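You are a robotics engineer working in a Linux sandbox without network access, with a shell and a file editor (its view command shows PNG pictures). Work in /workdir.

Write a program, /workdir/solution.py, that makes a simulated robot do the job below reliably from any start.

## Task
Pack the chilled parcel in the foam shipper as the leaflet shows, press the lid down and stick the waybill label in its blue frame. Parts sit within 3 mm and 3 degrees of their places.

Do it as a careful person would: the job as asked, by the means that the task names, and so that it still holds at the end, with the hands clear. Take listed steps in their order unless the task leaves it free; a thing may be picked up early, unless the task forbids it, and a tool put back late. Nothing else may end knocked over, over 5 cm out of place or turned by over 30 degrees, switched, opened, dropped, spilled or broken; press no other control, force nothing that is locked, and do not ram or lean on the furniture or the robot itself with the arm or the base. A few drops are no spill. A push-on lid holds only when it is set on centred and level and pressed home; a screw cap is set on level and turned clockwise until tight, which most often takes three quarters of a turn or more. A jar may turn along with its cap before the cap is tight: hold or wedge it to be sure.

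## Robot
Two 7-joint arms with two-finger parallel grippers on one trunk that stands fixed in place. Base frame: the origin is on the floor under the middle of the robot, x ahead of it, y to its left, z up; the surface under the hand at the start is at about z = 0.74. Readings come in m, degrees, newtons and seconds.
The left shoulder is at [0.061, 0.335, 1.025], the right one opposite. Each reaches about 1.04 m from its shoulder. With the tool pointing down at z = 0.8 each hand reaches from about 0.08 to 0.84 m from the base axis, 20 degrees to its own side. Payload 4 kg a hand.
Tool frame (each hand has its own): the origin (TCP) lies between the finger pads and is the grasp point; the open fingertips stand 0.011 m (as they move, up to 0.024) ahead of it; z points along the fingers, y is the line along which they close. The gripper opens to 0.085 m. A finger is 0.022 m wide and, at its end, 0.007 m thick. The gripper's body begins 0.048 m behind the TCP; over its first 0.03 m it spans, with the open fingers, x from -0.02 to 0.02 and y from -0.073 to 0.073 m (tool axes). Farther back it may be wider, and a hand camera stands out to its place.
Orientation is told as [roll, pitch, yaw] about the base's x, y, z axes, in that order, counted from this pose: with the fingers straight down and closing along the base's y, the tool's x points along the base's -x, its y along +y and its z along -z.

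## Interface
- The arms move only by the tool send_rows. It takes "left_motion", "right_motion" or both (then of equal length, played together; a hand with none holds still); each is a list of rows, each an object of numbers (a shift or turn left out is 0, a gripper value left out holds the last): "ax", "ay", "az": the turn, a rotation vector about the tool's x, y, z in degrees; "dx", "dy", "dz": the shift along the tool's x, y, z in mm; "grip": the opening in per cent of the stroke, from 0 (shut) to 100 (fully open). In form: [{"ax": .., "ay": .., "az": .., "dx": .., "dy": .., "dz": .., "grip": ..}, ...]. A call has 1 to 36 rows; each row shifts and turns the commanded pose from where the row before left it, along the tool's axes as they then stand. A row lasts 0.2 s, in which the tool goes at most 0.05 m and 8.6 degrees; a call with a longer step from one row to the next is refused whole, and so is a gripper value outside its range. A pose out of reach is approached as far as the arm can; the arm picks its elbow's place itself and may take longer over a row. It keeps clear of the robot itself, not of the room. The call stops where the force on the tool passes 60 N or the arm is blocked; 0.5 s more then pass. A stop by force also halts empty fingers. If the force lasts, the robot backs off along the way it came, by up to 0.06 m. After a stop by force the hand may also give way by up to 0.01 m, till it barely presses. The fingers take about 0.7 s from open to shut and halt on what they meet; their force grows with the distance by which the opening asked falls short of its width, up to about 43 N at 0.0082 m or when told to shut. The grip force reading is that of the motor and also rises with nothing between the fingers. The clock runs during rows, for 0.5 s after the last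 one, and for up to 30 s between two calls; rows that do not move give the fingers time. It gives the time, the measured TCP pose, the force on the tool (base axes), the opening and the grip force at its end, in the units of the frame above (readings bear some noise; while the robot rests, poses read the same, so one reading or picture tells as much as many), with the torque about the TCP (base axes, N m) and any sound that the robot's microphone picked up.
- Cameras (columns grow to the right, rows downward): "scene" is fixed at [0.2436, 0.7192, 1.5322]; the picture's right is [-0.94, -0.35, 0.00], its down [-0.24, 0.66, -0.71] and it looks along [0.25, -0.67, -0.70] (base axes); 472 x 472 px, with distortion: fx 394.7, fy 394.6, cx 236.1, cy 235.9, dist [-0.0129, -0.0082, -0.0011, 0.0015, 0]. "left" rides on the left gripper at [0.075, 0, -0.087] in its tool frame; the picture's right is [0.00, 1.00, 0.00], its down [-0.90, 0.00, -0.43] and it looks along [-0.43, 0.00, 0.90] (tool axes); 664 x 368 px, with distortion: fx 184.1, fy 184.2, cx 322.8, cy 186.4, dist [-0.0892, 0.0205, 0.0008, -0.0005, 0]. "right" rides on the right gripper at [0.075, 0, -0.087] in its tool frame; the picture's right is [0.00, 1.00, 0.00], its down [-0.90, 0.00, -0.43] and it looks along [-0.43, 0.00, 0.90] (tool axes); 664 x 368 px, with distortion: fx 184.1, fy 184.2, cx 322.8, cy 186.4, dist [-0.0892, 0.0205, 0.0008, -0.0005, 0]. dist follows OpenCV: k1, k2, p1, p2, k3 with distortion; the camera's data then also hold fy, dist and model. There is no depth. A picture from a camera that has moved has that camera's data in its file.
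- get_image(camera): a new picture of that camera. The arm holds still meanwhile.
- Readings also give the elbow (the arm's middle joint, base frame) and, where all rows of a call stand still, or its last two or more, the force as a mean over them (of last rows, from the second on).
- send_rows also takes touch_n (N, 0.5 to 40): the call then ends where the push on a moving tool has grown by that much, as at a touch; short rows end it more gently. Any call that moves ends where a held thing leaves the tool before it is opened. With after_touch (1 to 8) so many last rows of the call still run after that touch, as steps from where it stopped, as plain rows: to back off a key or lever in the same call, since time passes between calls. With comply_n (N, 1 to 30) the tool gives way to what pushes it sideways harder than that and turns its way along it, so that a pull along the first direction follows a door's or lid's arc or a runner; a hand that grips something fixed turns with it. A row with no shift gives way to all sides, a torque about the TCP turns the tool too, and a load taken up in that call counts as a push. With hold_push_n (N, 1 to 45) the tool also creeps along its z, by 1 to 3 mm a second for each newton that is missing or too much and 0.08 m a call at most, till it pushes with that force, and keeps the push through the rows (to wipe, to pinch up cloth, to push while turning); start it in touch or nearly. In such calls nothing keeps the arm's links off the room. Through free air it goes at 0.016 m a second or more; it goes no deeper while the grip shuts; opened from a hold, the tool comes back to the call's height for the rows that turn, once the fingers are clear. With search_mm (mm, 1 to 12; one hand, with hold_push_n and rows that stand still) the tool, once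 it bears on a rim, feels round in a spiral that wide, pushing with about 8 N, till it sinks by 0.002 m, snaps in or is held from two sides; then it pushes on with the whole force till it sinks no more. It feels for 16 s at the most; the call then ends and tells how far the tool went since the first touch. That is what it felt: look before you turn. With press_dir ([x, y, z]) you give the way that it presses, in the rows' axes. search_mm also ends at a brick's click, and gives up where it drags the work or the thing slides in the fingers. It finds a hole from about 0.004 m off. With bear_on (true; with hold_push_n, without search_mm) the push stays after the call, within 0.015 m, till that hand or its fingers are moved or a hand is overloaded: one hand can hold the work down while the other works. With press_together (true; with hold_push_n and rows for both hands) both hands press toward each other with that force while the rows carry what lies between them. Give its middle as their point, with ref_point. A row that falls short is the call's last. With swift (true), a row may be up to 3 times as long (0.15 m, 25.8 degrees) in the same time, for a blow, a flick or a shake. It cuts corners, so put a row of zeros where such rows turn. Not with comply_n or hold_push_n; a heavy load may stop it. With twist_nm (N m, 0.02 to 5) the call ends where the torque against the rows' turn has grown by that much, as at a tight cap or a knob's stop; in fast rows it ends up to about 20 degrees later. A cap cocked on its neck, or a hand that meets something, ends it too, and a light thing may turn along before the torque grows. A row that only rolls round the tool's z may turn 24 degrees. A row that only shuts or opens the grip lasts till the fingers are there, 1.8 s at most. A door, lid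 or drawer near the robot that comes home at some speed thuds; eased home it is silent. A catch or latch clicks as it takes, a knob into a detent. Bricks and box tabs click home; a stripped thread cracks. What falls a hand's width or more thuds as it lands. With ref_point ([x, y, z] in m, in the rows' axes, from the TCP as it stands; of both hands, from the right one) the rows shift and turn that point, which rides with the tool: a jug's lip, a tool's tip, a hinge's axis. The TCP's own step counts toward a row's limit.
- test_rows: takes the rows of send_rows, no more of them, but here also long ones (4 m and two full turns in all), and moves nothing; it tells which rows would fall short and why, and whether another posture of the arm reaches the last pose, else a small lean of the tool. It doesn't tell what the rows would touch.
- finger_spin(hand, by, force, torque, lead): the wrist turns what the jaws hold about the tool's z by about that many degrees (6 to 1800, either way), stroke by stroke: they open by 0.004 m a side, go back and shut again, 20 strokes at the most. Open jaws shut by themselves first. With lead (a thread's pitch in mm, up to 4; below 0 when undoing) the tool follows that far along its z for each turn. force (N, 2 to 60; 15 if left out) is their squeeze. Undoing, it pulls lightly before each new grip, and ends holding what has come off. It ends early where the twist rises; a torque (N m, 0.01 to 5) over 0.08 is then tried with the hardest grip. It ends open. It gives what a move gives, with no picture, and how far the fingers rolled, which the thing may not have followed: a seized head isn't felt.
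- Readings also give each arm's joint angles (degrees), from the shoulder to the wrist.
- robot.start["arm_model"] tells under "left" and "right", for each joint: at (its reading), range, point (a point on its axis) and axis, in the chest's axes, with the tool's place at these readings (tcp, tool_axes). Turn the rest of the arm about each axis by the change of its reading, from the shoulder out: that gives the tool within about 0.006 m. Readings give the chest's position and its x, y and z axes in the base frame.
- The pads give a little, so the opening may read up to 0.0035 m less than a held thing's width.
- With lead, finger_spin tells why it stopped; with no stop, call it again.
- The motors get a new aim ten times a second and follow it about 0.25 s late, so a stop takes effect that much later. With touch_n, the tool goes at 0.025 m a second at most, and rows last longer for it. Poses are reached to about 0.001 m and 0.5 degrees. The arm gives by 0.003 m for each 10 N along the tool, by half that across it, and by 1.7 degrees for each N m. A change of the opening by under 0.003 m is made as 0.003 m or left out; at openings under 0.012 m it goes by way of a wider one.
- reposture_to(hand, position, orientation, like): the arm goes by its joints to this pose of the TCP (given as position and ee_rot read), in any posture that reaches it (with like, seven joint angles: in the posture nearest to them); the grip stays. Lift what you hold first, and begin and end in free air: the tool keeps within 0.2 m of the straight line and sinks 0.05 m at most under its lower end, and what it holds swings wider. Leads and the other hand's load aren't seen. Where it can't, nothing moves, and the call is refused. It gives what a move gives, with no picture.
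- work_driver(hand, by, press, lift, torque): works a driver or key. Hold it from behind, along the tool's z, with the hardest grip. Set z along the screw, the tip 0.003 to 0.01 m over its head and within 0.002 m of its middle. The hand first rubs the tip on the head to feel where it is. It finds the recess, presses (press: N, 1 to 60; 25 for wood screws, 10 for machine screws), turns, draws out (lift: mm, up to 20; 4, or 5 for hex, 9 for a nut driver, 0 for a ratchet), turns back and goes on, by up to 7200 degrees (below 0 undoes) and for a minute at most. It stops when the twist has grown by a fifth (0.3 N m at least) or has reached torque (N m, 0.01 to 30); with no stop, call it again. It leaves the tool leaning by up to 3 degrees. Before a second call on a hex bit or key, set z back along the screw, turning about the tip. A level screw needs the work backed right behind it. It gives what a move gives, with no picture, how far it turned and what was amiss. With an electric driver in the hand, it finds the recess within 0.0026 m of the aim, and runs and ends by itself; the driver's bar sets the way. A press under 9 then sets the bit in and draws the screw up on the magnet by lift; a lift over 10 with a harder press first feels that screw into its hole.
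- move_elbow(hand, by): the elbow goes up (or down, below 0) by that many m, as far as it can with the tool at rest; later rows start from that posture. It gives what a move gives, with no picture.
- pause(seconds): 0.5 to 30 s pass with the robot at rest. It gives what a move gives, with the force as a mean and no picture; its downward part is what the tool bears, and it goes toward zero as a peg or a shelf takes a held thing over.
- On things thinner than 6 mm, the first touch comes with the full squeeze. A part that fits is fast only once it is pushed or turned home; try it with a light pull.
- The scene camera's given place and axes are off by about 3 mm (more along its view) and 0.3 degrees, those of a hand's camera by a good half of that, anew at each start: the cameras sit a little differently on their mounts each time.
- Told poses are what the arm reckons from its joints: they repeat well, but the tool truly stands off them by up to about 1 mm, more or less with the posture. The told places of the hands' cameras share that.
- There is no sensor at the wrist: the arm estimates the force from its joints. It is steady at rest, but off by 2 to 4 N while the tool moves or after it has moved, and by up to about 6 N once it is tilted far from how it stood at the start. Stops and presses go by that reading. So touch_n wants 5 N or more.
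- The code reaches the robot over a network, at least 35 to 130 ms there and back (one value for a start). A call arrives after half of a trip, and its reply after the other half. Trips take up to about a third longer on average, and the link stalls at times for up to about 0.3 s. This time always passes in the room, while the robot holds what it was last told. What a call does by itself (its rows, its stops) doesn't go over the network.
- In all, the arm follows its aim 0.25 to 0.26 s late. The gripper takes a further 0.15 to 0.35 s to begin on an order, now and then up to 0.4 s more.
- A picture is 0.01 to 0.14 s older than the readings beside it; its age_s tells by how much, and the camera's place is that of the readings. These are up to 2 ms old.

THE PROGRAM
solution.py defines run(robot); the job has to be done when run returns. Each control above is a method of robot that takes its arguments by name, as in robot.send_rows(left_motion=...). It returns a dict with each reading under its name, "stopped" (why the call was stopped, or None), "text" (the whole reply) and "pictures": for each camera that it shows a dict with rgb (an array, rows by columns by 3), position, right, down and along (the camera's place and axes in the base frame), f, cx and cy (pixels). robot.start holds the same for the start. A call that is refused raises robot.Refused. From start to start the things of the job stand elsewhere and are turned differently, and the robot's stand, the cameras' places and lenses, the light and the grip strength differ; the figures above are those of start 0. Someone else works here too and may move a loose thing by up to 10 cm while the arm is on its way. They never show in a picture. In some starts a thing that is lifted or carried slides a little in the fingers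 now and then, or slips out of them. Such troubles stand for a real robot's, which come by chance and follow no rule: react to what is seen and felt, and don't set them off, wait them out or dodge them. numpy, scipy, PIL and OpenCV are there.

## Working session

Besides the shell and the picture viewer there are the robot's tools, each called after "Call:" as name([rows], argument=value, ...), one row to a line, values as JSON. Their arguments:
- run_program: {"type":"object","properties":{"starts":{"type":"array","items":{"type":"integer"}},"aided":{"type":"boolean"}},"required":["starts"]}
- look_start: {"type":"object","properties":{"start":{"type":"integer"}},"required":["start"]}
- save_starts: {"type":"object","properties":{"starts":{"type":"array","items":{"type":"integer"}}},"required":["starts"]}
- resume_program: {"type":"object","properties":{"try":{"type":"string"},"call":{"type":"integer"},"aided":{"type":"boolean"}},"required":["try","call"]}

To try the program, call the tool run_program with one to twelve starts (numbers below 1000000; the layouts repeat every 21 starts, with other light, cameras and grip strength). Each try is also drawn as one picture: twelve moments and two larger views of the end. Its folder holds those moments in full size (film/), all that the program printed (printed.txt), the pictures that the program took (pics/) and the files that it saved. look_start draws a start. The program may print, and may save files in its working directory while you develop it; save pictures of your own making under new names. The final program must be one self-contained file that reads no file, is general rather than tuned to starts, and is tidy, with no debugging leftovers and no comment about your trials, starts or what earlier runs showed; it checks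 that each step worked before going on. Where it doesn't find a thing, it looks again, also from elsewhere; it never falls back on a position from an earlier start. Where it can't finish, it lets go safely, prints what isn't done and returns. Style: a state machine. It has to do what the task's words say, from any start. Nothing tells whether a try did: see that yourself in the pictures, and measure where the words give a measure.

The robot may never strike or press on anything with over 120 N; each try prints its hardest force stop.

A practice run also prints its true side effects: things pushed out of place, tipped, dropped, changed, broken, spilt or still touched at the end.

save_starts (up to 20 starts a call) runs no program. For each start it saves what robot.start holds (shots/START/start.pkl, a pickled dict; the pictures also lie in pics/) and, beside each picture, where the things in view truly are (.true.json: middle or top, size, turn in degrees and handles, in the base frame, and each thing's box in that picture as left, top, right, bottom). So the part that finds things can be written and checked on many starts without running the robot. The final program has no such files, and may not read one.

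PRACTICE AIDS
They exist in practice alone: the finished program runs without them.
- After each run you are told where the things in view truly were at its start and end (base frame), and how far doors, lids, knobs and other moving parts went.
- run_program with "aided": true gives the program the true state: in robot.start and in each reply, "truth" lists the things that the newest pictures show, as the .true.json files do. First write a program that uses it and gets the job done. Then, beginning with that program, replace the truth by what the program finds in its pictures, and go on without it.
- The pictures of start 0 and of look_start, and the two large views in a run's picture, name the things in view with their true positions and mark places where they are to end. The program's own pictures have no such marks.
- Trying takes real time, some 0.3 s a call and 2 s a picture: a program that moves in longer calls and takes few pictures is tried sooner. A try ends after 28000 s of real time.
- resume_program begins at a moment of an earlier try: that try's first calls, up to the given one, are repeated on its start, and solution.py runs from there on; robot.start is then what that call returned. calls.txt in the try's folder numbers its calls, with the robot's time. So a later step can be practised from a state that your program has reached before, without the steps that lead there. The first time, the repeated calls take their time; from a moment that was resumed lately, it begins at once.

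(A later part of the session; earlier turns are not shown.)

```bash
cd /workdir && cat src/p70_job.py
```

```text
# ---------------------------------------------------------------- the job

MOST_SETBACKS, MOST_SURVEYS = 20, 5
# A part that doesn't go in is tried a little aside, in the shipper's axes.
NUDGES = 0.0015 * np.array([(0, 0, 0), (0, 0, 0), (1, 0, 0), (-1, 0, 0), (0, 1, 0), (0, -1, 0)])


class Job:
    """A state machine: each state is a method that does one step, checks it and gives the next state.
    A step that fails raises a Setback, which leads to the state `recover`."""

    def __init__(self, robot):
        self.link, self.room = Link(robot), Room()
        self.arms = [Arm(self.link, hand) for hand in HANDS]
        self.views, self.pressed = {}, set()
        self.plan = self.print = None
        self.setbacks = self.surveys = 0

    def run(self, state=None):
        state = state or self.survey
        while state:
            try:
                state = state()
            except Setback as setback:
                print(f"{state.__name__}: {setback}")
                self.setbacks += 1
                state = self.recover if self.setbacks <= MOST_SETBACKS else self.finish

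    def free_arms(self):
        return [arm for arm in self.arms if not arm.load]

    def use(self, arm):
        """Makes this arm the working one, and puts the other out of the way."""
        self.arms.sort(key=lambda other: other is not arm)
        self.arms[1].retire(self.room)
        return arm

    def look_round(self, spot):
        """Two views of a spot from above, with a free arm."""
        arm, views = self.use(self.free_arms()[0]), []
        ahead = bearing(spot - arm.kinematics.shoulder)
        for side in sorted((ahead - 45, ahead + 45), key=lambda side: -heading(side) @ arm.aim.R[:, 0]):
            pose = Pose(spot - 0.12 * heading(side), hand_axes(side, 20)).at_height(1.0)
            arm.travel(arm.within_reach(pose), self.room)
            views.append(arm.look())
        return views

    def look_down(self, spot, spin=0):
        """A close view of a spot from above, with a free arm."""
        arm = self.use(self.free_arms()[0])
        axes = hand_axes(bearing(arm.aim.R[:, 0]) + spin)
        arm.travel(arm.within_reach(Pose(spot - 0.03 * axes[:, 0], axes).at_height(spot[2] + 0.15)), self.room)
        return arm.look()

    def find_shipper(self):
        """Looks for the open shipper round its last place."""
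        last = self.room.one(SHIPPER).pose
        views = self.look_round(last.p)
        if not sight_shipper(self.room, views, [pose for pose, _ in SHIPPER.spot(views, around(last, 0.16), 4)]):
            raise Setback("the shipper isn't in sight")

    # ---- taking stock

    def survey(self):
        """Each arm looks over its half of the bench, each time from a little elsewhere."""
        shift = np.array([(0, 0), (-0.09, 0.07), (0.04, -0.07)][self.surveys % 3])
        self.surveys += 1
        for arm in sorted(self.free_arms(), key=lambda arm: -abs(arm.pose.p[1])):
            if arm in self.views:
                continue
            self.use(arm)
            out, views = arm.kinematics.outward, []
            for x, y, side in ((0.56, 0.42, -90), (0.56, 0.18, -90), (0.58, 0.04, 0)):
                pose = Pose((x + shift[0], out * (y + shift[1]), 1.03), hand_axes(out * side))
                arm.travel(arm.within_reach(pose), self.room)
                views.append(arm.look())
            if not arm.calibrated:
                self.calibrate(arm, views)
            self.views[arm] = views
        return self.take_stock

    def calibrate(self, arm, views):
        """Takes the camera's colour cast from the table, and its mount error from close looks at the shipper."""
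        gain = (TABLE_COLOUR / np.median(np.vstack([view.table_colours() for view in views]), 0)).astype(np.float32)
        arm.gain = arm.gain * gain
        for view in views:
            view.rgb *= gain
        pose = spot_shipper(views)
        if not pose:
            raise Setback("the shipper isn't in sight")
        for side, height in ((-60, 0.92), (10, 0.90), (100, 0.88)):
            axes = hand_axes(-arm.kinematics.outward * side)
            arm.travel(arm.within_reach(Pose(pose.p - 0.025 * axes[:, 0], axes).at_height(height)), self.room)
            views.append(arm.look())
        mount, pose = calibrate(views, SHIPPER.shape, pose, arm.mount)
        fits = [Fit(SHIPPER.shape, pose, [view], ON_LEVEL / 100, reaches=(2,)) for view in views]
        if any(fit.seen > 100 and fit.share < 0.5 for fit in fits) or not all(fit.good() for fit in fits[-3:]):
            raise Setback("the shipper's pictures don't agree")
        arm.mount, arm.calibrated = mount, True
        self.room.things = [Thing(SHIPPER, pose)]

    def take_stock(self):
        """Notes all things that aren't packed yet."""
        room, views, self.views = self.room, sum(self.views.values(), []), {}
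        if not room.one(RACK):
            rack = find_rack(views)
            if not rack:
                raise Setback("the divider rack isn't in sight")
            room.furnish(rack, views)
        held = [arm.load.thing for arm in self.arms if arm.load]
        room.things = [thing for thing in room.things if thing.place or thing.kind in (SHIPPER, RACK) or thing in held]
        rack = room.one(RACK).pose
        room.things += [Thing(kind, fit.pose) for kind, fit in racked(rack, views)]
        area = (*BENCH[:2], rack.p[1] - 0.52, rack.p[1] + 0.58)
        for kind, count in STOCK.items():
            fits = [fit for fit in kind.find(views, area, count + 1) if not room.in_shipper(fit.pose)]
            room.things += [Thing(kind, fit.pose) for fit in fits[:count - len(room.all(kind))]]
        for label in room.loose(LABEL):
            room.dispenser = label.pose = label.pose if label.pose.R[0, 0] > 0 else label.pose @ Pose.flat(0, 0, 0, 180)
        return self.choose

    def look_again(self):
        return self.survey if self.surveys < MOST_SURVEYS else self.finish

    def choose(self):
        """Picks the next step of the leaflet."""
        room, self.plan = self.room, None
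        if not all(map(room.at, PACKING)):
            return self.plan_move
        if LID not in self.pressed:
            return self.press_lid
        if room.at(LABEL_PLACE):
            return self.inspect_label if LABEL in self.pressed else self.press_label
        self.plan = next((arm.load for arm in self.arms if arm.load), None)
        if self.plan:
            return self.post_watcher
        return self.sight_label if room.one(LABEL) else self.look_again

    # ---- packing

    def plan_move(self):
        room, shipper, arms = self.room, self.room.one(SHIPPER).pose, self.free_arms()
        place = next(place for place in PACKING if not room.at(place))
        loose, target = sorted(room.loose(place.kind), key=lambda thing: apart(thing.pose, shipper)), shipper @ place.pose
        plans = itertools.chain((best_plan(room, arms, thing, GRASPS[thing.kind], target, place) for thing in loose),
                                (staging_plan(room, arms, thing, target) for thing in loose))
        self.plan = next(filter(None, plans), None)
        return self.approach if self.plan else self.look_again

    def approach(self):
        plan, arm = self.plan, self.use(self.plan.arm)
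        planned = plan.thing.pose
        arm.travel(arm.within_reach(plan.pick().raised(plan.grasp.depth + 0.018)), self.room, plan.grasp.opening)
        if not locate(self.room, plan.thing, [arm.look()]):
            raise Setback(f"the {plan.thing.kind.name} isn't where it was")
        if apart(planned, plan.thing.pose) > 0.008 or planned.angle_to(plan.thing.pose) > 8:
            return self.choose
        return self.take

    def take(self):
        plan, arm = self.plan, self.plan.arm
        pick = plan.pick()
        arm.go(pick.raised(plan.grasp.depth + 0.005))
        if not arm.line(pick, 0.005, touch_n=10):
            raise Setback("the fingers met something")
        arm.settle(pick)
        arm.grip(0)
        if plan.thing.kind is LID:
            arm.follow([arm.aim])
        if not plan.is_held():
            arm.grip(plan.grasp.opening)
            raise Setback(f"the fingers missed the {plan.thing.kind.name}")
        arm.load = plan
        if not plan.grasp.tipped.tilt:
            plan.note_hold(arm.pose)
        arm.line(arm.aim.moved((plan.thing.pose @ plan.grasp.tipped).R[:, 2] * 0.02), 0.007)
        return self.carry

    def carry(self):
        """Brings the thing over the shipper, and looks at both."""
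        plan, arm, room = self.plan, self.use(self.plan.arm), self.room
        kind = plan.thing.kind
        above = plan.put(room).raised(room.highest(plan.thing) + HEADROOM - plan.target(room).p[2])
        if kind is LID:
            above = above.moved(0.14 * above.R[:, 1] * np.sign(above.R[:, 1] @ (plan.pick().p - above.p) or 1))
        if plan.is_held():
            arm.travel(arm.within_reach(above), room)
        if not plan.is_held():
            raise Setback(f"the {kind.name} has slipped out")
        view = arm.look()
        if kind not in DIVIDERS:
            plan.note_slide(view, plan.held_kind().shape)
        view.hide(arm.pose.at(plan.outline()))
        if plan.place.packed and not sight_shipper(room, [view]):
            return self.seek_shipper
        return self.set_lid if plan.place is LID_PLACE else self.insert

    def seek_shipper(self):
        self.find_shipper()
        return self.carry

    def line_up(self, entry):
        """Brings the held thing over its place and down to the entry. Gives by how much the aim must lead."""
        arm = self.plan.arm
        if apart(arm.aim, entry) > 0.004 or arm.aim.angle_to(entry) > 2:
            arm.go(arm.within_reach(entry.at_height(max(arm.aim.p[2], entry.p[2] + 0.015))))
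        if not arm.line(entry, 0.005, touch_n=8):
            raise Setback(f"the {self.plan.thing.kind.name} met something above its place")
        return arm.settle(entry).p - entry.p

    def insert(self):
        """Lowers the thing till it touches, which must be where it stands on the floor."""
        plan, arm, room = self.plan, self.plan.arm, self.room
        axes = room.one(SHIPPER).pose.R
        put, bias = plan.put(room).moved(axes @ NUDGES[plan.tries % len(NUDGES)]), axes @ plan.place.bias
        rim = TABLE + LIP - plan.target(room).p[2] if plan.place.packed else 0.0
        put = put.moved(self.line_up(put.moved(bias).raised(rim + 0.005)))
        corners = [arm.aim]
        if plan.place.packed:
            corners += [put.moved(bias).raised(rim - 0.006), put.raised(rim - 0.012), put.raised(0.006)]
        path = [pose for a, b in zip(corners, corners[1:]) for pose in between(a, b, 0.004)]
        arm.follow(path + between(corners[-1], put.raised(-0.01), 0.002), touch_n=8)
        if not plan.is_held() or abs(arm.pose.p[2] - plan.put(room).p[2]) > 0.005:
            raise Setback(f"the {plan.thing.kind.name} doesn't go in")
        return self.let_go

    def set_lid(self):
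        """A squeezed lid is too narrow for the shipper: it is set on the bottles' caps and sinks as it is let go."""
        plan, arm = self.plan, self.plan.arm
        put, end = plan.put(self.room), plan.target(self.room).R[:, 0] * np.sign(plan.grasp.tool.p[0])
        put = put.moved(-0.0007 * end)
        put = put.moved(self.line_up(put.raised(CAPS - LEDGE + 0.008)))
        arm.line(put.raised(CAPS - LEDGE + 0.001 if plan.held_kind() is SQUEEZED_LID else 0.0), 0.003, touch_n=8)
        return self.let_go

    def let_go(self):
        plan, arm, room = self.plan, self.plan.arm, self.room
        plan.thing.pose, plan.thing.place = plan.target(room), plan.place if plan.place.packed else None
        arm.let_go()
        clear = arm.aim.raised(plan.grasp.depth + 0.008)
        above = arm.within_reach(clear.at_height(room.highest() + 0.06))
        arm.follow(between(arm.aim, clear, 0.012) + between(clear, above, 0.03))
        arm.grip(FULL_OPENING)
        if not plan.place.packed:
            return self.choose
        return self.inspect_lid if plan.place is LID_PLACE else self.inspect

    def inspect(self):
        """Checks that the part stands in its place; in doubt, from other sides."""
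        thing, left_at, view = self.plan.thing, self.plan.thing.pose, self.plan.arm.look()
        if sight_shipper(self.room, [view]) and stands_packed(thing, view):
            return self.choose
        self.find_shipper()
        if any(stands_packed(thing, self.look_down(thing.pose.p, spin)) for spin in (0, -90)):
            return self.choose
        thing.pose, thing.place = left_at, None
        raise Setback(f"the {thing.kind.name} isn't in its place")

    # ---- the lid

    def inspect_lid(self):
        """Checks that the lid lies level and flush on the shipper. If not, it counts as loose where it lies."""
        room, lid, self.plan = self.room, self.room.one(LID), None
        fit = Fit(LID.shape, lid.pose, [self.look_down(lid.pose.p)], ANYHOW, reaches=(8, 4, 2, 2))
        pose = fit.pose if fit.good(0.7) else find_lid(self.look_round(lid.pose.p), lid.pose)
        if pose and np.abs(pose.at(slab(SHIPPER_HALF, 0, 0))[:, 2] - TABLE - LEDGE).max() < 0.004:
            flush = Pose.flat(*pose.p[:2], TABLE, pose.yaw)
            room.move(room.one(SHIPPER), flush)
            room.move(lid, flush.raised(LEDGE))
            lid.place = LID_PLACE
            return self.choose
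        lid.place = None
        self.pressed.discard(LID)
        if pose:
            room.move(lid, pose)
        else:
            room.things.remove(lid)
        raise Setback("the lid isn't seated")

    def press(self, spots, forces):
        arm, pads = easiest_press(self.room, self.free_arms(), spots)
        if not arm:
            raise Setback("the lid can't be reached")
        self.use(arm).press(pads, forces, self.room)

    def press_lid(self):
        self.press(self.room.one(LID).pose.at([(x, 0, LID_TOP) for x in (0, 0.06, -0.06)]), (35, 18, 18))
        self.pressed.add(LID)
        return self.inspect_lid

    # ---- the label

    def sight_label(self):
        """Finds the label on its feeder and learns its print."""
        room, label = self.room, self.room.one(LABEL)
        arm = self.use(min(self.arms, key=lambda arm: np.linalg.norm(arm.kinematics.shoulder - label.pose.p)))
        arm.travel(arm.within_reach(label.pose @ Pose((-0.09, 0, 0.06), hand_axes(0, 30))), room)
        view, last = arm.look(), label.pose
        if not locate(room, label, [view]):
            room.things.remove(label)
            raise Setback("the label isn't on its feeder")
        room.dispenser = label.pose
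        if apart(label.pose, last) > 0.015:
            return self.sight_label
        self.print, self.plan = Print(view, label.pose), label_plan(room, self.arms)
        if not self.plan:
            raise Setback("the label can't be reached")
        return self.pinch_label

    def pinch_label(self):
        """Takes the label by the end that stands out from the feeder."""
        plan, arm, room = self.plan, self.use(self.plan.arm), self.room
        pinch = plan.pick()
        before = pinch.moved(-0.03 * plan.thing.pose.R[:, 0])
        arm.travel(before, room, LABEL_OPENING)
        came = arm.line(pinch, 0.006, touch_n=10)
        if came:
            arm.settle(pinch)
            arm.grip(0)
        if not came or arm.width > 0.008:
            arm.grip(LABEL_OPENING)
            arm.line(before, 0.006)
            raise Setback("the fingers met the feeder")
        arm.line(pinch.raised(0.03), 0.005)
        arm.line(arm.within_reach(before.raised(0.19)), 0.015)
        if shows_paper(arm.look(), plan.thing.pose):
            raise Setback("the label stayed on its feeder")
        arm.load = plan
        return self.post_watcher

    def post_watcher(self):
        """The free hand takes up a post from which it sees the frame, and checks that the lid is where it was."""
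        plan, room, watcher = self.plan, self.room, self.free_arms()[0]
        for post, plan.pad in lookouts(room, watcher, plan)[2 * plan.tries:][:10]:
            path = watcher.way(post, room)
            if path and watcher.follow(path, FULL_OPENING):
                break
        else:
            raise Setback("there is no post from which to watch the label")
        if not sight_frame(watcher.look(), plan.frame(room)):
            raise Setback("the lid isn't where it was")
        return self.lay_label

    def steer_label(self, rise, looks):
        """Slides the label on its far edge till the watcher sees it in line with the frame. Tells whether it is."""
        plan, arm, room, watcher = self.plan, self.plan.arm, self.room, self.free_arms()[0]
        for _ in range(looks):
            view = watcher.look()
            view.hide_hand(arm.pose, arm.width)
            off = self.print.match(view, plan.frame(room), max(rise, 0))
            if not off or np.linalg.norm(off.p) < 0.001 and abs(off.yaw) < 1:
                return bool(off)
            plan.shift = off.inv() @ plan.shift
            arm.line(plan.laying(room, rise), 0.003)
        return False

    def lay_label(self):
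        """Sets the hanging label down on its far edge, where the glue doesn't take yet, and steers it into place."""
        plan, arm, room = self.plan, self.plan.arm, self.room
        arc = plan.arc(room, plan.hanging, STEEP)
        arm.travel(arc[0].raised(0.03), room)
        if not arm.follow(between(arm.aim, arc[0], 0.01) + arc[1:]) or not self.steer_label(STEEP, 6):
            plan.shift = Pose()
            raise Setback("the label isn't seen in line with its frame")
        return self.stick_label

    def stick_label(self):
        """Lays the label out. The watcher holds it down while the other hand draws its finger off the glue."""
        plan, arm, room, watcher = self.plan, self.plan.arm, self.room, self.free_arms()[0]
        for high, low, looks in ((STEEP, SHALLOW, 4), (SHALLOW, LAID, 2)):
            arm.follow(plan.arc(room, high, low))
            self.steer_label(low, looks)
        plan.thing.pose, plan.thing.place = plan.frame(room), LABEL_PLACE
        post = watcher.aim
        watcher.line(plan.pad.raised(0.03), opening=0)
        watcher.bear_on(plan.pad, 10)
        arm.let_go()
        arm.line(arm.aim.moved(-0.04 * arm.aim.R[:, 2]), 0.005)
        arm.lift(0.06)
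        watcher.line(watcher.aim.at_height(plan.pad.p[2] + 0.03), 0.01)
        watcher.line(post, opening=FULL_OPENING)
        self.print.match(watcher.look(), plan.frame(room))
        return self.choose

    def press_label(self):
        spots = [(x, y, 0) for x in (0.026, 0.052, 0, -0.026, -0.052) for y in (0, 0.034, -0.034)]
        self.press(self.room.one(LABEL).pose.at(spots), itertools.repeat(12))
        self.pressed.add(LABEL)
        return self.inspect_lid

    def inspect_label(self):
        """Checks that the label lies in its frame. One that is stuck amiss can only be told of."""
        label = self.room.one(LABEL)
        off = self.print.match(self.look_down(self.room.one(LID).pose.p), label.pose)
        if not off or np.linalg.norm(off.p) > 0.003 or abs(off.yaw) > 3:
            label.place = None
        return self.finish

    # ---- when a step has failed

    def recover(self):
        """Takes the hands up, and goes on with what is still held or looks for what isn't."""
        plan, room = self.plan, self.room
        for arm in self.arms:
            arm.line(arm.within_reach(arm.aloft(arm.aim, room)), 0.012)
        if not all(arm.calibrated for arm in self.arms) or not room.one(RACK):
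            return self.survey
        if plan:
            plan.tries += 1
        if room.at(LID_PLACE):
            return self.inspect_lid
        if not plan or plan.thing.place:
            return self.choose
        return self.retry if plan.arm.load else self.seek

    def retry(self):
        plan, thing = self.plan, self.plan.thing
        if not plan.is_held():
            below = (plan.arm.pose @ plan.in_hand).at_height(thing.pose.p[2])
            if apart(below, plan.target(self.room)) < 0.01:
                return self.let_go
            plan.arm.load = None
            if apart(below, thing.pose) > 0.01:
                thing.pose = Pose.flat(*below.p, below.yaw)
            return self.seek
        if thing.kind in DIVIDERS and plan.tries % 3 == 1:
            return self.show_divider
        if plan.tries > len(NUDGES):
            plan.turn_back()
        return self.carry

    def show_divider(self):
        """Shows the held divider to the other hand's camera, as its own sees it only edge on."""
        plan, arm, room, watcher = self.plan, self.use(self.plan.arm), self.room, self.free_arms()[0]
        options = []
        for x, side, quarter in itertools.product((0.48, 0.55, 0.62), (60, 75, 90, 105), (90, -90)):
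            spot, side = np.array([x, 0, 0.89]), -side * watcher.kinematics.outward
            shown = Pose.flat(*spot, side + quarter) @ plan.in_hand.inv()
            post = Pose(spot - 0.17 * heading(side) + 0.04 * UP, hand_axes(side, 60))
            options.append((effort(room, arm, shown, 0.0, plan.thing) + effort(room, watcher, post, FULL_OPENING, None), shown, post))
        _, shown, post = min(options, key=first)
        arm.travel(shown, room)
        watcher.travel(post, room)
        view = watcher.look()
        view.hide_hand(arm.pose, arm.width)
        plan.note_slide(view, plan.thing.kind.outline)
        return self.carry

    def seek(self):
        """Looks for a thing that was moved or has fallen."""
        thing = self.plan.thing
        if thing.kind is LID:
            return self.inspect_lid
        if not locate(self.room, thing, self.look_round(thing.pose.p), 0.2):
            self.room.things.remove(thing)
        return self.choose

    def finish(self):
        """Puts back what is still held, takes the hands away and tells what isn't done."""
        room = self.room
        for arm in self.arms:
            with contextlib.suppress(Setback):
                if arm.load:
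                    back = arm.load.pick()
                    arm.travel(back.raised(0.04), room)
                    arm.line(back, 0.004, touch_n=8)
                    arm.let_go()
                arm.retire(room)
        undone = [f"a {place.kind.name} isn't in its place" for place in PACKING + [LABEL_PLACE] if not room.at(place)]
        undone += [f"the {kind.name} isn't pressed down" for kind in (LID, LABEL) if kind not in self.pressed]
        print("Not done: " + "; ".join(undone) if undone else "The parcel is packed, shut and labelled.")


def run(robot):
    Job(robot).run()
```

```bash
cd /workdir && cat dev/d_log.py mk.sh lg.sh dev/x23.py dev/off.py dev/ev2.py; ls; ls runs 2>/dev/null | tail -20
```

```text
# ================= development wrapper (not part of the final program) =================
import pickle, time, traceback, os, sys
_LOG = open('log.txt', 'w', buffering=1)
def dlog(*a): print(*a, file=_LOG)
NAMES = {SHIPPER: 'foam shipper', LID: 'foam lid', LABEL: 'waybill label', CHILLI: 'chilli sauce bottle', HONEY: 'honey bottle',
         BRICK: 'ice brick', LONG_DIVIDER: 'long divider', SHORT_DIVIDER: 'short divider'}
def print(*a, **k):
    import builtins
    if k or not str(a[0]).split(':')[0].islower(): builtins.print(*[str(x)[:150] if not k else x for x in a], **k)
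def r1(v, k=1000): return np.round(np.array(v) * k, 1).tolist()
class Spy:
    def __init__(s, robot, n0=0):
        s._r, s.Refused, s.start, s.n, s.truth, s.pics, s.state, s.job = robot, robot.Refused, robot.start, n0, robot.start.get('truth'), [], '', None
        s.first = {}; s.end = Pose()
    def __getattr__(s, name):
        f = getattr(s._r, name)
        def call(**kw):
            r = f(**kw); s.n += 1
            if name == 'get_image':
                s.truth = r.get('truth')
                s.pics.append((s.state, kw['camera'], r['pictures'][kw['camera']], {k: v for k, v in s.job.link.readings.items() if k not in ('pictures', 'truth', 'arm_model')}, s.truth, s.n))
                with open('pics.pkl', 'ab') as fh: pickle.dump(s.pics.pop(), fh)
                s.report(kw['camera'])
            elif name == 'test_rows':
                if 'fall short' in r['text']: dlog('  #%d test' % s.n, r['text'][:230])
            else:
                h = kw.get('hand') or ('left' if 'left_motion' in kw else 'right')
                if h + '_position' in r:
                    extra = [l for l in r['text'].split('\n') if l and not any(l.startswith(k) for k in ('clock', 'left_', 'right_', 'chest', 'left joints', 'right joints'))]
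                    dlog('  #%d t%.1f %s %s n%d' % (s.n, r['clock'], name[:5], h[0], len(kw.get(h + '_motion', []))), r[h + '_position'], 'F', r[h + '_contact_force'], 'w', r[h + '_gripper_width'], r[h + '_grasp_force'],
                         'q', np.round(r[h + '_joint angles']).astype(int).tolist(), ' '.join(extra)[:200])
            return r
        return call
    def true(s, thing, near):
        T = [t for t in s.truth or [] if t['name'] == NAMES.get(thing.kind)]
        return min(T, key=lambda t: np.linalg.norm(np.array(t['centre']) - near), default=None)
    def report(s, cam):
        job = s.job; plan = job.plan
        msg = '  #%d pic %s' % (s.n, cam)
        lab = isinstance(plan, LabelPlan)
        if lab: s.end = plan.end; plan = None
        if s.truth and not plan and job.room.one(LID):
            T = {t['name']: t for t in s.truth}; a, b = T.get('waybill label'), T.get('foam lid')
            if a and b:
                fr = (job.room.one(LID).pose @ s.end).R
                msg += ' | label-lid %s yaw %.1f tilt %s z %s lid tilt %s' % (r1((np.array(a['centre']) - b['centre']) @ fr), wrap(a['yaw'] + 90 - b['yaw'], 180), a['tilt'], a['foot_top_z'], b['tilt'])
            if b: msg += ' | lid true-believed %s' % r1(np.array(b['centre']) - job.room.one(LID).pose.at([0, 0, 0.037]))
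        if s.truth and s.state in ('recover', 'seek'): tr(s, NAMES.get(plan.thing.kind) if plan else '')
        if s.truth and plan:
            th = plan.thing; held = bool(plan.arm.load)
            pose = plan.arm.pose @ plan.in_hand if held else th.pose
            mid = pose.at([0, 0, th.kind.height / 2]); t = s.true(th, mid)
            if t:
                frame = plan.arm.pose.R if held else job.room.one(SHIPPER).pose.R if th.place else np.eye(3)
                yaw = wrap(t['yaw'] + (90 if th.kind in (BRICK, LABEL) else 0) - pose.yaw, 180) if th.kind.period else 0
                msg += ' | true-believed %s %s yaw %.1f tilt %s' % ('tool' if held else 'box' if th.place else 'base', r1((np.array(t['centre']) - mid) @ frame), yaw, t['tilt'])
            sh = job.room.one(SHIPPER); t = s.true(sh, sh.pose.p)
            if t: msg += ' | shipper %s %.1f' % (r1((np.array(t['centre']) - sh.pose.p)[:2]), wrap(t['yaw'] - sh.pose.yaw, 180))
        dlog(msg)
_fit_init = Fit.__init__
def _fit(self, shape, guess, *a, **k):
    _fit_init(self, shape, guess, *a, **k)
    fr = sys._getframe(1)
    if fr.f_code.co_name == '<genexpr>': fr = sys._getframe(2)
    caller = fr.f_code.co_name
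    if caller not in ('find', '<listcomp>', 'racked', 'find_rack', 'find_lid') and not (caller == 'note_slide' and self.share < 0.45):
        R = fr.f_locals['tool'].R if caller == 'note_slide' else np.eye(3)
        if caller == 'note_slide': guess = fr.f_locals['held']
        dlog('     fit[%s] share %.2f n%d shift %s turn %.1f' % (caller, self.share, self.seen, r1((self.pose.p - guess.p) @ R), self.pose.angle_to(guess)))
Fit.__init__ = _fit
_match = Print.match
_minimize = optimize.minimize
class optimize:
    @staticmethod
    def minimize(*a, **k):
        r = _minimize(*a, **k); dlog('     match', np.round(r.x, 1).tolist(), round(float(-r.fun), 2)); return r
def _m(self, *a, **k):
    return _match(self, *a, **k)
Print.match = _m
KIND_LIST = [SHIPPER, LID, LABEL, RACK, CHILLI, HONEY, BRICK, LONG_DIVIDER, SHORT_DIVIDER]
class Pk(pickle.Pickler):
    def persistent_id(s, o):
        if isinstance(o, Kind): return ('kind', o.name)
        if isinstance(o, Place) and o in PACKING: return ('place', PACKING.index(o))
        if o is LABEL_PLACE: return ('labelplace', 0)
        if isinstance(o, View): return ('none', 0)
        if isinstance(o, Link): return ('link', 0)
        if type(o).__name__ in ('Pose', 'Thing', 'Room', 'Arm', 'Kinematics', 'Plan', 'Grasp', 'Place') and False: return None
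class Un(pickle.Unpickler):
    def persistent_load(s, p): return [k for k in KIND_LIST if k.name == p[1]][0] if p[0] == 'kind' else PACKING[p[1]] if p[0] == 'place' else LABEL_PLACE if p[0] == 'labelplace' else None if p[0] == 'none' else s.link
    def find_class(s, m, n): return globals()[n] if n in globals() and isinstance(globals()[n], type) else super().find_class(m, n)
def snapshot(job, state, n):
    import types
    mod = sys.modules.setdefault(Pose.__module__, types.ModuleType(Pose.__module__))
    for k, v in globals().items():
        if isinstance(v, type) and v.__module__ == Pose.__module__: setattr(mod, k, v)
    os.makedirs('snap', exist_ok=True)
    with open('snap/%04d_%s.pkl' % (n, state), 'wb') as f:
        Pk(f).dump({k: v for k, v in job.__dict__.items() if not callable(v)})
RESUME = None; STOP_AT = None; HOOK = None
def run(robot):
    spy = Spy(robot)
    if RESUME:
        spy.n = int(os.path.basename(RESUME[0]).split('_')[0])
        job = Job.__new__(Job); link = Link(spy); u = Un(open(RESUME[0], 'rb')); u.link = link
        job.__dict__.update(dict(views={}, print=None, pressed=set(), surveys=1)); job.__dict__.update(u.load()); job.link = link
        if job.__dict__.get('lid_pressed'): job.pressed.add(LID)
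        for a in job.arms: a.calibrated = True; a.__dict__.setdefault('load', None)
        if not hasattr(job.room, 'furniture'):
            rack = job.room.one(RACK).pose
            job.room.furniture = [(Pose(), [TABLE_TOP, TRUNK]), (rack @ LEAFLET_FOOT, [LEAFLET]), (rack, NEXT_STATIONS + [BACK_WALL])]
    else:
        job = Job(spy)
    spy.job = job
    def traced(name):
        f = getattr(Job, name)
        def state():
            spy.state = name; t0 = time.process_time()
            p = job.plan
            dlog('== %s #%d t%.1f %s' % (name, spy.n, job.link.readings.get('clock', 0), ('%s %s pitch %d lean %d depth %d cost %.0f' % (p.thing.kind.name, p.arm.hand, np.degrees(np.arcsin(p.grasp.tool.R[2, 0])), p.grasp.tipped.tilt, p.grasp.depth * 1000, p.cost)) if p and name == 'approach' else ''))
            if name == 'let_go': dlog('     LETGO', r1((p.arm.pose.p - p.put(job.room).p) @ job.room.one(SHIPPER).pose.R))
            if name in SNAP_STATES: snapshot(job, name, spy.n)
            if STOP_AT and STOP_AT(job, name): return None
            try:
                return f(job)
            except Setback as e:
                dlog('!! setback', e); raise
        state.__name__ = name
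        return state
    for name in STATE_NAMES:
        if hasattr(Job, name): setattr(job, name, traced(name))
    try:
        if HOOK: HOOK(job, spy)
        else: job.run(getattr(job, RESUME[1])) if RESUME else job.run()
    except Exception:
        dlog(traceback.format_exc()); print(traceback.format_exc()[-600:])
    dlog('== end t%.1f' % job.link.readings.get('clock', 0))
STATE_NAMES = 'survey take_stock seek choose approach take carry insert set_lid let_go inspect inspect_lid press_lid recover retry show_divider seek_shipper sight_label pinch_label post_watcher lay_label stick_label press_label inspect_label finish'.split()
SNAP_STATES = 'choose recover seek pinch_label post_watcher lay_label stick_label show_divider'.split()
def tr(spy, *names):
    for t in spy.truth or []:
        if t['name'] in names: dlog('     truth', t['name'], t['centre'], 'yaw', t['yaw'], 'tilt', t['tilt'], t['foot_top_z'], t['size'])
def snap_path(run, n):
    import glob
    return glob.glob('/workdir/runs/%s/snap/%04d_*.pkl' % (run, n))[0]
def relink(job, spy):
    job.link = Link(spy)
    for a in job.arms: a.link = job.link
#!/bin/bash
# development build: mk.sh [extra files]
cd /workdir; cat src/p*.py dev/d_log.py "$@" > solution.py; python3 -m py_compile solution.py
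#!/bin/bash
# lg.sh run [from [to]] : compact log
f=$(ls -d /workdir/runs/$1*|head -1)/log.txt
sed 's/ q \[[^]]*\]//; s/ \[0.273, 0.156, 0.0[0-9]*\]//; s/; the commanded pose.*//' $f | cut -c1-${W:-170} | sed -n "${2:-1},${3:-\$}p"
RESUME = (snap_path('045_start53', 316), 'post_watcher')
import glob,pickle,time,sys,os,json
_src=''.join(open(f).read() for f in sorted(glob.glob('/workdir/src/p*.py')))
open('/tmp/lib_all.py','w').write(_src)
sys.path.insert(0,'/tmp')
from lib_all import *
np.set_printoptions(precision=4,suppress=True,linewidth=160)
DOWN=np.diag([-1.0,1.0,-1.0])
def tool(rd,h): return Pose(rd[h+'_position'],Rotation.from_euler('xyz',rd[h+'_ee_rot'],degrees=True).as_matrix()@DOWN)
def mkview(l,mount=None,gain=1.0):
    v=View(l[2],mount,gain)
    if l[1]!='scene': v.hide_fingers(tool(l[3],l[1]),l[3][l[1]+'_gripper_width'])
    return v
def gain_of(ls):
    c=np.vstack([mkview(l).table_colours() for l in ls])
    return TABLE_COLOUR/np.median(c,0)
def tpose(t):
    yaw=t['yaw']+(90 if t['name'] in('ice brick','waybill label') else 0)
    return Pose.flat(t['centre'][0],t['centre'][1],t['foot_top_z'][0],yaw)
def start_truth(s):
    out=[]
    for c in ('scene','left','right'):
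        for t in json.load(open(f'/workdir/shots/{s%21}/pics/000_{c}.true.json'))['things']:
            if not any(o['name']==t['name'] and o['centre']==t['centre'] for o in out): out.append(t)
    return out
def overlay(v,items,sc=2):
    im=cv2.resize(np.clip(v.rgb,0,255).astype(np.uint8)[...,::-1].copy(),None,fx=sc,fy=sc,interpolation=cv2.INTER_CUBIC)
    m=cv2.resize(v.clear,None,fx=sc,fy=sc,interpolation=cv2.INTER_NEAREST)<0.5
    im[m]=(im[m]*0.7+np.array([0,60,0])).astype(np.uint8)
    for shape,pose in items:
        for e in shape(pose.local(v.camera.p)):
            if len(e.points):
                for u in v.project(pose.at(e.points)):
                    cv2.circle(im,(int((u[0]+.5)*sc),int((u[1]+.5)*sc)),1,(255,0,255),-1)
    return im
KINDS={'foam shipper':SHIPPER,'foam lid':LID,'waybill label':LABEL,'chilli sauce bottle':CHILLI,'honey bottle':HONEY,'ice brick':BRICK}
def load_pics(run):
    run=glob.glob('/workdir/runs/'+run+'*')[0] if not run.startswith('/') else run
    out={}
    with open(run+'/pics.pkl','rb') as f:
        while True:
            try: l=pickle.load(f); out[l[5]]=l
            except EOFError: break
    return out
class Un(pickle.Unpickler):
    def persistent_load(s,p): return [k for k in (SHIPPER,LID,LABEL,RACK,CHILLI,HONEY,BRICK,LONG_DIVIDER,SHORT_DIVIDER) if k.name==p[1]][0] if p[0]=='kind' else PACKING[p[1]] if p[0]=='place' else LABEL_PLACE if p[0]=='labelplace' else None
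    def find_class(s,m,n): return globals()[n] if n in globals() and isinstance(globals()[n],type) else super().find_class(m,n)
def load_snap(run,n=10**9):
    run=glob.glob('/workdir/runs/'+run+'*')[0] if not run.startswith('/') else run
    fs=[f for f in sorted(glob.glob(run+'/snap/*.pkl'))]
    f=([f for f in fs if int(os.path.basename(f)[:4])<=n] or fs[:1])[-1]
    return Un(open(f,'rb')).load()
def runview(run,n,P=None):
    P=P or load_pics(run); l=P[n]; S=load_snap(run,n)
    a=[a for a in S['arms'] if a.hand==l[1]]
    return (mkview(l,a[0].mount,a[0].gain) if a else mkview(l)),l,S
from off import *
import re
NM={'long divider':LONG_DIVIDER,'short divider':SHORT_DIVIDER,'chilli sauce bottle':CHILLI,'honey bottle':HONEY,'ice brick':BRICK}
for d in sum([sorted(glob.glob('/workdir/runs/%s*'%r),key=lambda d:int(d.split('start')[1])) for r in sys.argv[1:]],[]):
    if not os.path.exists(d+'/pics.pkl'): print(d,'no pics'); continue
    P=load_pics(d); log=open(d+'/log.txt').read(); dev={}; lab=lid=None
    for n,l in P.items():
        T=l[4] or []; N={t['name']:t for t in T}; sh=N.get('foam shipper')
        if l[0]=='pulltest': break
        if 'waybill label' in N and 'foam lid' in N:
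            a,b=N['waybill label'],N['foam lid']; lab=(np.round(tpose(b).local(a['centre'])[:2]*1000,1).tolist(),wrap(a['yaw']+90-b['yaw'],180))
        if not sh: continue
        if 'foam lid' in N: lid=(np.round((tpose(sh).local(N['foam lid']['centre'])-[0,0,0.091])*1000,1).tolist(),N['foam lid']['tilt'])
        if 'S' not in dev: dev['S']=sh['yaw']
        F=tpose(sh)
        if abs(wrap(F.yaw-dev['S']))>90: F=F@Pose.flat(0,0,0,180)
        for t in T:
            k=NM.get(t['name'])
            if not k: continue
            q=F.local(t['centre'])
            for i,p in enumerate(PACKING):
                e=q-p.pose.at([0,0,k.height/2])
                if p.kind is k and np.hypot(*e[:2])<0.02 and abs(e[2])<0.02:
                    dev[i]=(np.linalg.norm(e)*1000,np.round(e*1000,1).tolist(),abs(wrap(tpose(t).yaw-F.yaw-p.pose.yaw,180)) if k.period else 0,t['tilt'],t['name'])
    dev.pop('S',None); w=max(dev.values(),default=None)
    pull=re.findall(r'truth foam shipper .*? tilt (\S+) (\[.*?\])',log.split('== pulltest')[1]) if '== pulltest' in log else None
    print(os.path.basename(d),'t',re.findall(r'== end t(\S+)',log),'parts',len(dev),'worst %.1f %s %s'%(w[0],w[1],w[4][:5]) if w else '','ang',max((max(v[2],v[3]) for v in dev.values()),default=0),'lid',lid,'label',lab,'pull',pull and pull[-1],'repos',log.count(' repos '))
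    for m in re.findall(r'!! setback (.*)',log): print('      !',m[:100])
    if 'Traceback' in log: print(log[log.index('Traceback'):][-400:])
__pycache__
cam.py
dev
ev.py
kin0.py
last.sh
lay.py
lg.sh
mk.sh
mont.py
pics
runs
rv.py
shots
solution.py
src
src_v1
start0
v
041_start39
041_start40
042_start33
043_start22
043_start33
044_start33
045_start42
045_start43
045_start44
045_start45
045_start46
045_start47
045_start48
045_start49
045_start50
045_start51
045_start52
045_start53
046_start53
047_start53
```

```bash
cd /workdir && W=230 ./lg.sh 047_start53 | head -90; ls runs/047_start53 runs/047_start53/film; tail -5 runs/047_start53/calls.txt
```

```text
== post_watcher #316 t469.6 
  #318 t474.3 send_ l n17 [0.5762, 0.0874, 0.909] F [-0.5, 0.6, 3.7] w 0.0848 0.0 
  #319 pic left | label-lid [-338.9, -128.1, 141.0] yaw -68.0 tilt 44 z [0.931, 1.013] lid tilt 0 | lid true-believed [-0.2, 0.4, -0.0]
     fit[sight_frame] share 1.00 n129 shift [0.1, 0.0, 0.0] turn 0.1
== lay_label #319 t474.3 
  #321 t478.1 send_ r n15 [0.5843, -0.0627, 0.9919] F [-1.5, -1.1, 0.8] w 0.0003 23.3 
  #322 t481.7 send_ r n15 [0.5859, -0.0989, 0.93] F [0.1, -1.8, 1.0] w 0.0003 23.6 
  #323 pic left | label-lid [12.0, -0.6, 57.0] yaw 0.0 tilt 37 z [0.85, 0.927] lid tilt 0 | lid true-believed [-0.2, 0.4, -0.0]
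     fit[sight_frame] share 1.00 n129 shift [-0.1, 0.0, 0.0] turn 0.1
     match [0.1, 0.1, 0.1, 27.2] 0.97
== stick_label #323 t481.7 
  #324 t484.1 send_ r n7 [0.5862, -0.1071, 0.9117] F [-0.6, 0.8, 0.1] w 0.0003 22.9 
  #325 pic left | label-lid [8.0, -0.4, 48.0] yaw 0.0 tilt 27 z [0.85, 0.908] lid tilt 0 | lid true-believed [-0.2, 0.4, -0.0]
     fit[sight_frame] share 1.00 n129 shift [-0.1, -0.1, 0.0] turn 0.1
     match [0.1, -0.0, 0.2, 13.3] 0.95
  #326 t487.3 send_ r n11 [0.5865, -0.1125, 0.8876] F [0.2, -1.1, 1.0] w 0.0003 23.3 
  #327 pic left | label-lid [5.0, 0.7, 36.0] yaw 0.0 tilt 3 z [0.85, 0.884] lid tilt 0 | lid true-believed [0.8, 0.4, -0.0]
     fit[sight_frame] share 1.00 n129 shift [0.7, 0.2, 0.0] turn 0.1
     match [-0.2, 0.7, 0.1, 4.4] 0.96
  #328 t489.3 send_ l n5 [0.5815, -0.0121, 0.9063] F [-0.9, 0.2, 2.7] w 0.0 24.1 
  #329 t491.0 send_ l n6 [0.5818, -0.0117, 0.8779] F [-0.3, -0.8, 2.0] w 0.0 23.2 
  #330 t493.6 send_ l n10 [0.5824, -0.0121, 0.8695] F [-0.3, 0.7, 6.7] w 0.0 21.0 
  #331 t494.8 send_ r n1 [0.5861, -0.1131, 0.8884] F [-2.4, -1.0, -0.5] w 0.0119 0.1 
  #332 t497.4 send_ r n10 [0.5879, -0.1415, 0.9155] F [-3.6, -0.7, -0.8] w 0.0119 0.0 
  #333 t498.8 send_ r n4 [0.5873, -0.1411, 0.9758] F [-1.8, -0.2, -2.7] w 0.0119 0.0 
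  #334 t500.4 send_ l n5 [0.5815, -0.0118, 0.8995] F [-0.3, 0.5, 0.8] w 0.0 23.2 
  #335 t501.9 send_ l n5 [0.5762, 0.0879, 0.9093] F [-0.2, 0.1, 2.1] w 0.0853 0.0 
  #336 pic left | label-lid [-0.9, 1.0, 19.0] yaw 0.0 tilt 0 z [0.849, 0.851] lid tilt 0 | lid true-believed [0.8, 0.4, -0.0]
     fit[sight_frame] share 1.00 n129 shift [0.7, -0.1, 0.0] turn 0.2
     match [-0.6, 0.8, 0.0, -3.2] 0.9
== choose #336 t501.9 
== press_label #336 t501.9 
  #338 t506.8 send_ l n17 [0.4199, 0.4495, 1.0216] F [-1.1, -0.4, 0.5] w 0.0853 0.1 
  #340 t508.9 send_ r n7 [0.5816, -0.0293, 0.9036] F [0.6, 0.9, -0.9] w 0.0 24.9 
  #341 t510.7 send_ r n6 [0.5815, -0.0294, 0.8747] F [-0.7, 0.6, -0.3] w 0.0 25.0 
  #342 t513.3 send_ r n10 [0.5825, -0.0288, 0.8684] F [-3.6, -0.4, 11.2] w 0.0 20.6 
  #343 t514.6 send_ r n4 [0.5822, -0.0295, 0.9023] F [-1.6, -0.5, -1.4] w 0.0 24.9 
  #344 t516.4 send_ r n6 [0.5474, -0.0308, 0.8764] F [-0.5, 0.3, -0.4] w 0.0 24.9 
  #345 t519.0 send_ r n10 [0.5478, -0.0303, 0.8671] F [-1.8, 0.3, 11.5] w 0.0 20.7 
  #346 t520.4 send_ r n4 [0.5477, -0.031, 0.903] F [0.4, 0.0, -2.1] w 0.0 25.0 
  #347 t522.4 send_ r n7 [0.6163, -0.028, 0.8755] F [0.3, 2.0, 0.2] w 0.0 25.7 
  #348 t525.0 send_ r n10 [0.6169, -0.0269, 0.8668] F [0.1, -1.4, 11.1] w 0.0 21.3 
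  #349 t526.4 send_ r n4 [0.6156, -0.0275, 0.9005] F [1.0, -0.5, -1.5] w 0.0 25.1 
  #350 t528.4 send_ r n7 [0.5807, -0.0032, 0.8758] F [0.5, 0.3, -1.5] w 0.0 25.6 
  #351 t531.0 send_ r n10 [0.5812, -0.0025, 0.8663] F [-0.3, 0.1, 9.6] w 0.0 24.5 
  #352 t532.3 send_ r n4 [0.5811, -0.0027, 0.9019] F [-0.4, -0.3, -3.4] w 0.0 25.6 
  #353 t534.1 send_ r n6 [0.5466, -0.0053, 0.8753] F [0.9, 0.0, 1.4] w 0.0 25.0 
  #354 t536.7 send_ r n10 [0.5466, -0.0047, 0.8663] F [-2.7, 0.2, 10.9] w 0.0 20.9 
  #355 t538.1 send_ r n4 [0.5463, -0.0057, 0.9026] F [0.3, 0.3, -3.6] w 0.0 25.0 
  #356 t540.0 send_ r n7 [0.6144, -0.0014, 0.875] F [-0.6, -0.6, -0.5] w 0.0 25.3 
  #357 t542.8 send_ r n10 [0.6164, -0.0008, 0.8662] F [-1.1, -0.6, 11.5] w 0.0 21.4 
  #358 t544.2 send_ r n4 [0.6151, -0.0017, 0.9] F [-0.7, -0.4, -0.6] w 0.0 25.2 
  #359 t546.2 send_ r n7 [0.5828, -0.0552, 0.8757] F [0.1, 0.4, 0.9] w 0.0 25.0 
  #360 t548.8 send_ r n10 [0.5839, -0.0542, 0.8688] F [-1.6, -0.6, 10.9] w 0.0 21.2 
  #361 t550.2 send_ r n4 [0.5833, -0.0546, 0.902] F [-1.0, -1.8, -0.3] w 0.0 25.1 
  #362 t552.0 send_ r n6 [0.5485, -0.0576, 0.8757] F [-0.6, -1.3, 0.5] w 0.0 25.2 
  #363 t554.5 send_ r n10 [0.5493, -0.057, 0.8676] F [-2.4, 0.0, 10.2] w 0.0 21.7 
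  #364 t555.9 send_ r n4 [0.5488, -0.0574, 0.9026] F [-0.4, 1.1, 0.3] w 0.0 25.0 
  #365 t557.9 send_ r n7 [0.6171, -0.0536, 0.8762] F [0.4, 0.3, -0.2] w 0.0 24.8 
  #366 t560.5 send_ r n10 [0.6182, -0.0532, 0.8684] F [-0.5, -0.6, 11.2] w 0.0 20.7 
  #367 t561.9 send_ r n4 [0.6166, -0.0531, 0.9008] F [-0.1, 0.7, -1.1] w 0.0 24.1 
  #368 t563.9 send_ r n7 [0.5853, -0.0823, 0.8755] F [-1.7, 1.5, 0.8] w 0.0 25.3 
  #369 t566.5 send_ r n10 [0.5862, -0.0816, 0.8691] F [-1.7, -1.3, 11.0] w 0.0 21.1 
  #370 t567.9 send_ r n4 [0.5855, -0.0817, 0.9033] F [1.0, -0.2, -1.2] w 0.0 25.2 
  #371 t569.6 send_ r n6 [0.5504, -0.0837, 0.8757] F [0.5, 0.9, 1.3] w 0.0 25.0 
  #372 t572.2 send_ r n10 [0.551, -0.0829, 0.8667] F [-3.1, -1.4, 11.6] w 0.0 21.6 
  #373 t573.6 send_ r n4 [0.5508, -0.0831, 0.903] F [-0.4, -1.8, -0.8] w 0.0 25.5 
  #374 t575.6 send_ r n7 [0.6189, -0.08, 0.8762] F [0.3, -1.1, -0.3] w 0.0 25.2 
  #375 t578.2 send_ r n10 [0.6198, -0.08, 0.867] F [-1.1, -1.1, 10.7] w 0.0 21.0 
  #376 t579.6 send_ r n4 [0.6186, -0.0798, 0.9006] F [0.1, -0.9, -0.4] w 0.0 25.1 
  #377 t581.6 send_ r n7 [0.5859, -0.1076, 0.8751] F [0.2, -0.2, 0.5] w 0.0 25.3 
  #378 t584.1 send_ r n10 [0.5864, -0.1071, 0.8667] F [-1.3, -0.4, 10.6] w 0.0 20.8 
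  #379 t585.5 send_ r n4 [0.5865, -0.1072, 0.9034] F [-1.5, -0.5, -4.1] w 0.0 25.2 
  #380 t587.3 send_ r n6 [0.5517, -0.1095, 0.8759] F [0.3, -2.7, 0.2] w 0.0 24.9 
  #381 t589.9 send_ r n10 [0.5519, -0.1087, 0.8664] F [-1.6, -1.2, 11.7] w 0.0 20.8 
  #382 t591.3 send_ r n4 [0.5513, -0.1094, 0.9027] F [2.0, -0.3, -1.1] w 0.0 25.3 
  #383 t593.3 send_ r n7 [0.6205, -0.105, 0.8757] F [-0.1, -0.4, 1.1] w 0.0 24.7 
  #384 t595.9 send_ r n10 [0.6207, -0.1047, 0.8663] F [-0.9, -0.1, 10.7] w 0.0 20.9 
  #385 t597.2 send_ r n4 [0.6198, -0.1057, 0.9019] F [-0.3, 1.6, -3.6] w 0.0 24.8 
== inspect_lid #385 t597.2 
  #387 t598.7 send_ r n4 [0.5536, -0.0567, 0.9439] F [-0.5, -1.2, -1.4] w 0.0853 0.1 
  #388 pic right | label-lid [-0.9, 1.0, 19.0] yaw 0.0 tilt 0 z [0.849, 0.852] lid tilt 0 | lid true-believed [3.8, 1.4, -0.0]
     fit[inspect_lid] share 0.98 n304 shift [3.6, 0.9, -0.8] turn 0.3
== choose #388 t598.7 
== inspect_label #388 t598.7 
  #390 t599.9 send_ r n2 [0.5574, -0.0561, 0.9432] F [-2.1, -1.5, -2.0] w 0.0853 0.0 
  #391 pic right | label-lid [-0.9, 1.0, 19.0] yaw 0.0 tilt 0 z [0.849, 0.852] lid tilt 0 | lid true-believed [0.3, 0.4, -0.0]
     fit[sight_frame] share 1.00 n129 shift [0.2, 0.1, 0.0] turn 0.2
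     match [-0.2, 0.9, 0.0, 0.0] 0.91
== finish #391 t599.9 
runs/047_start53:
calls.txt
film
film.png
log.txt
pics
pics.pkl
printed.txt
snap
solution.py

runs/047_start53/film:
00_470s.png
01_470s.png
02_495s.png
03_495s.png
04_522s.png
05_522s.png
06_550s.png
07_550s.png
08_580s.png
09_580s.png
10_603s.png
11_603s.png
389 598.9 s test_rows
390 599.9 s send_rows
391 600.0 s get_image
392 600.4 s test_rows
393 603.2 s send_rows
```

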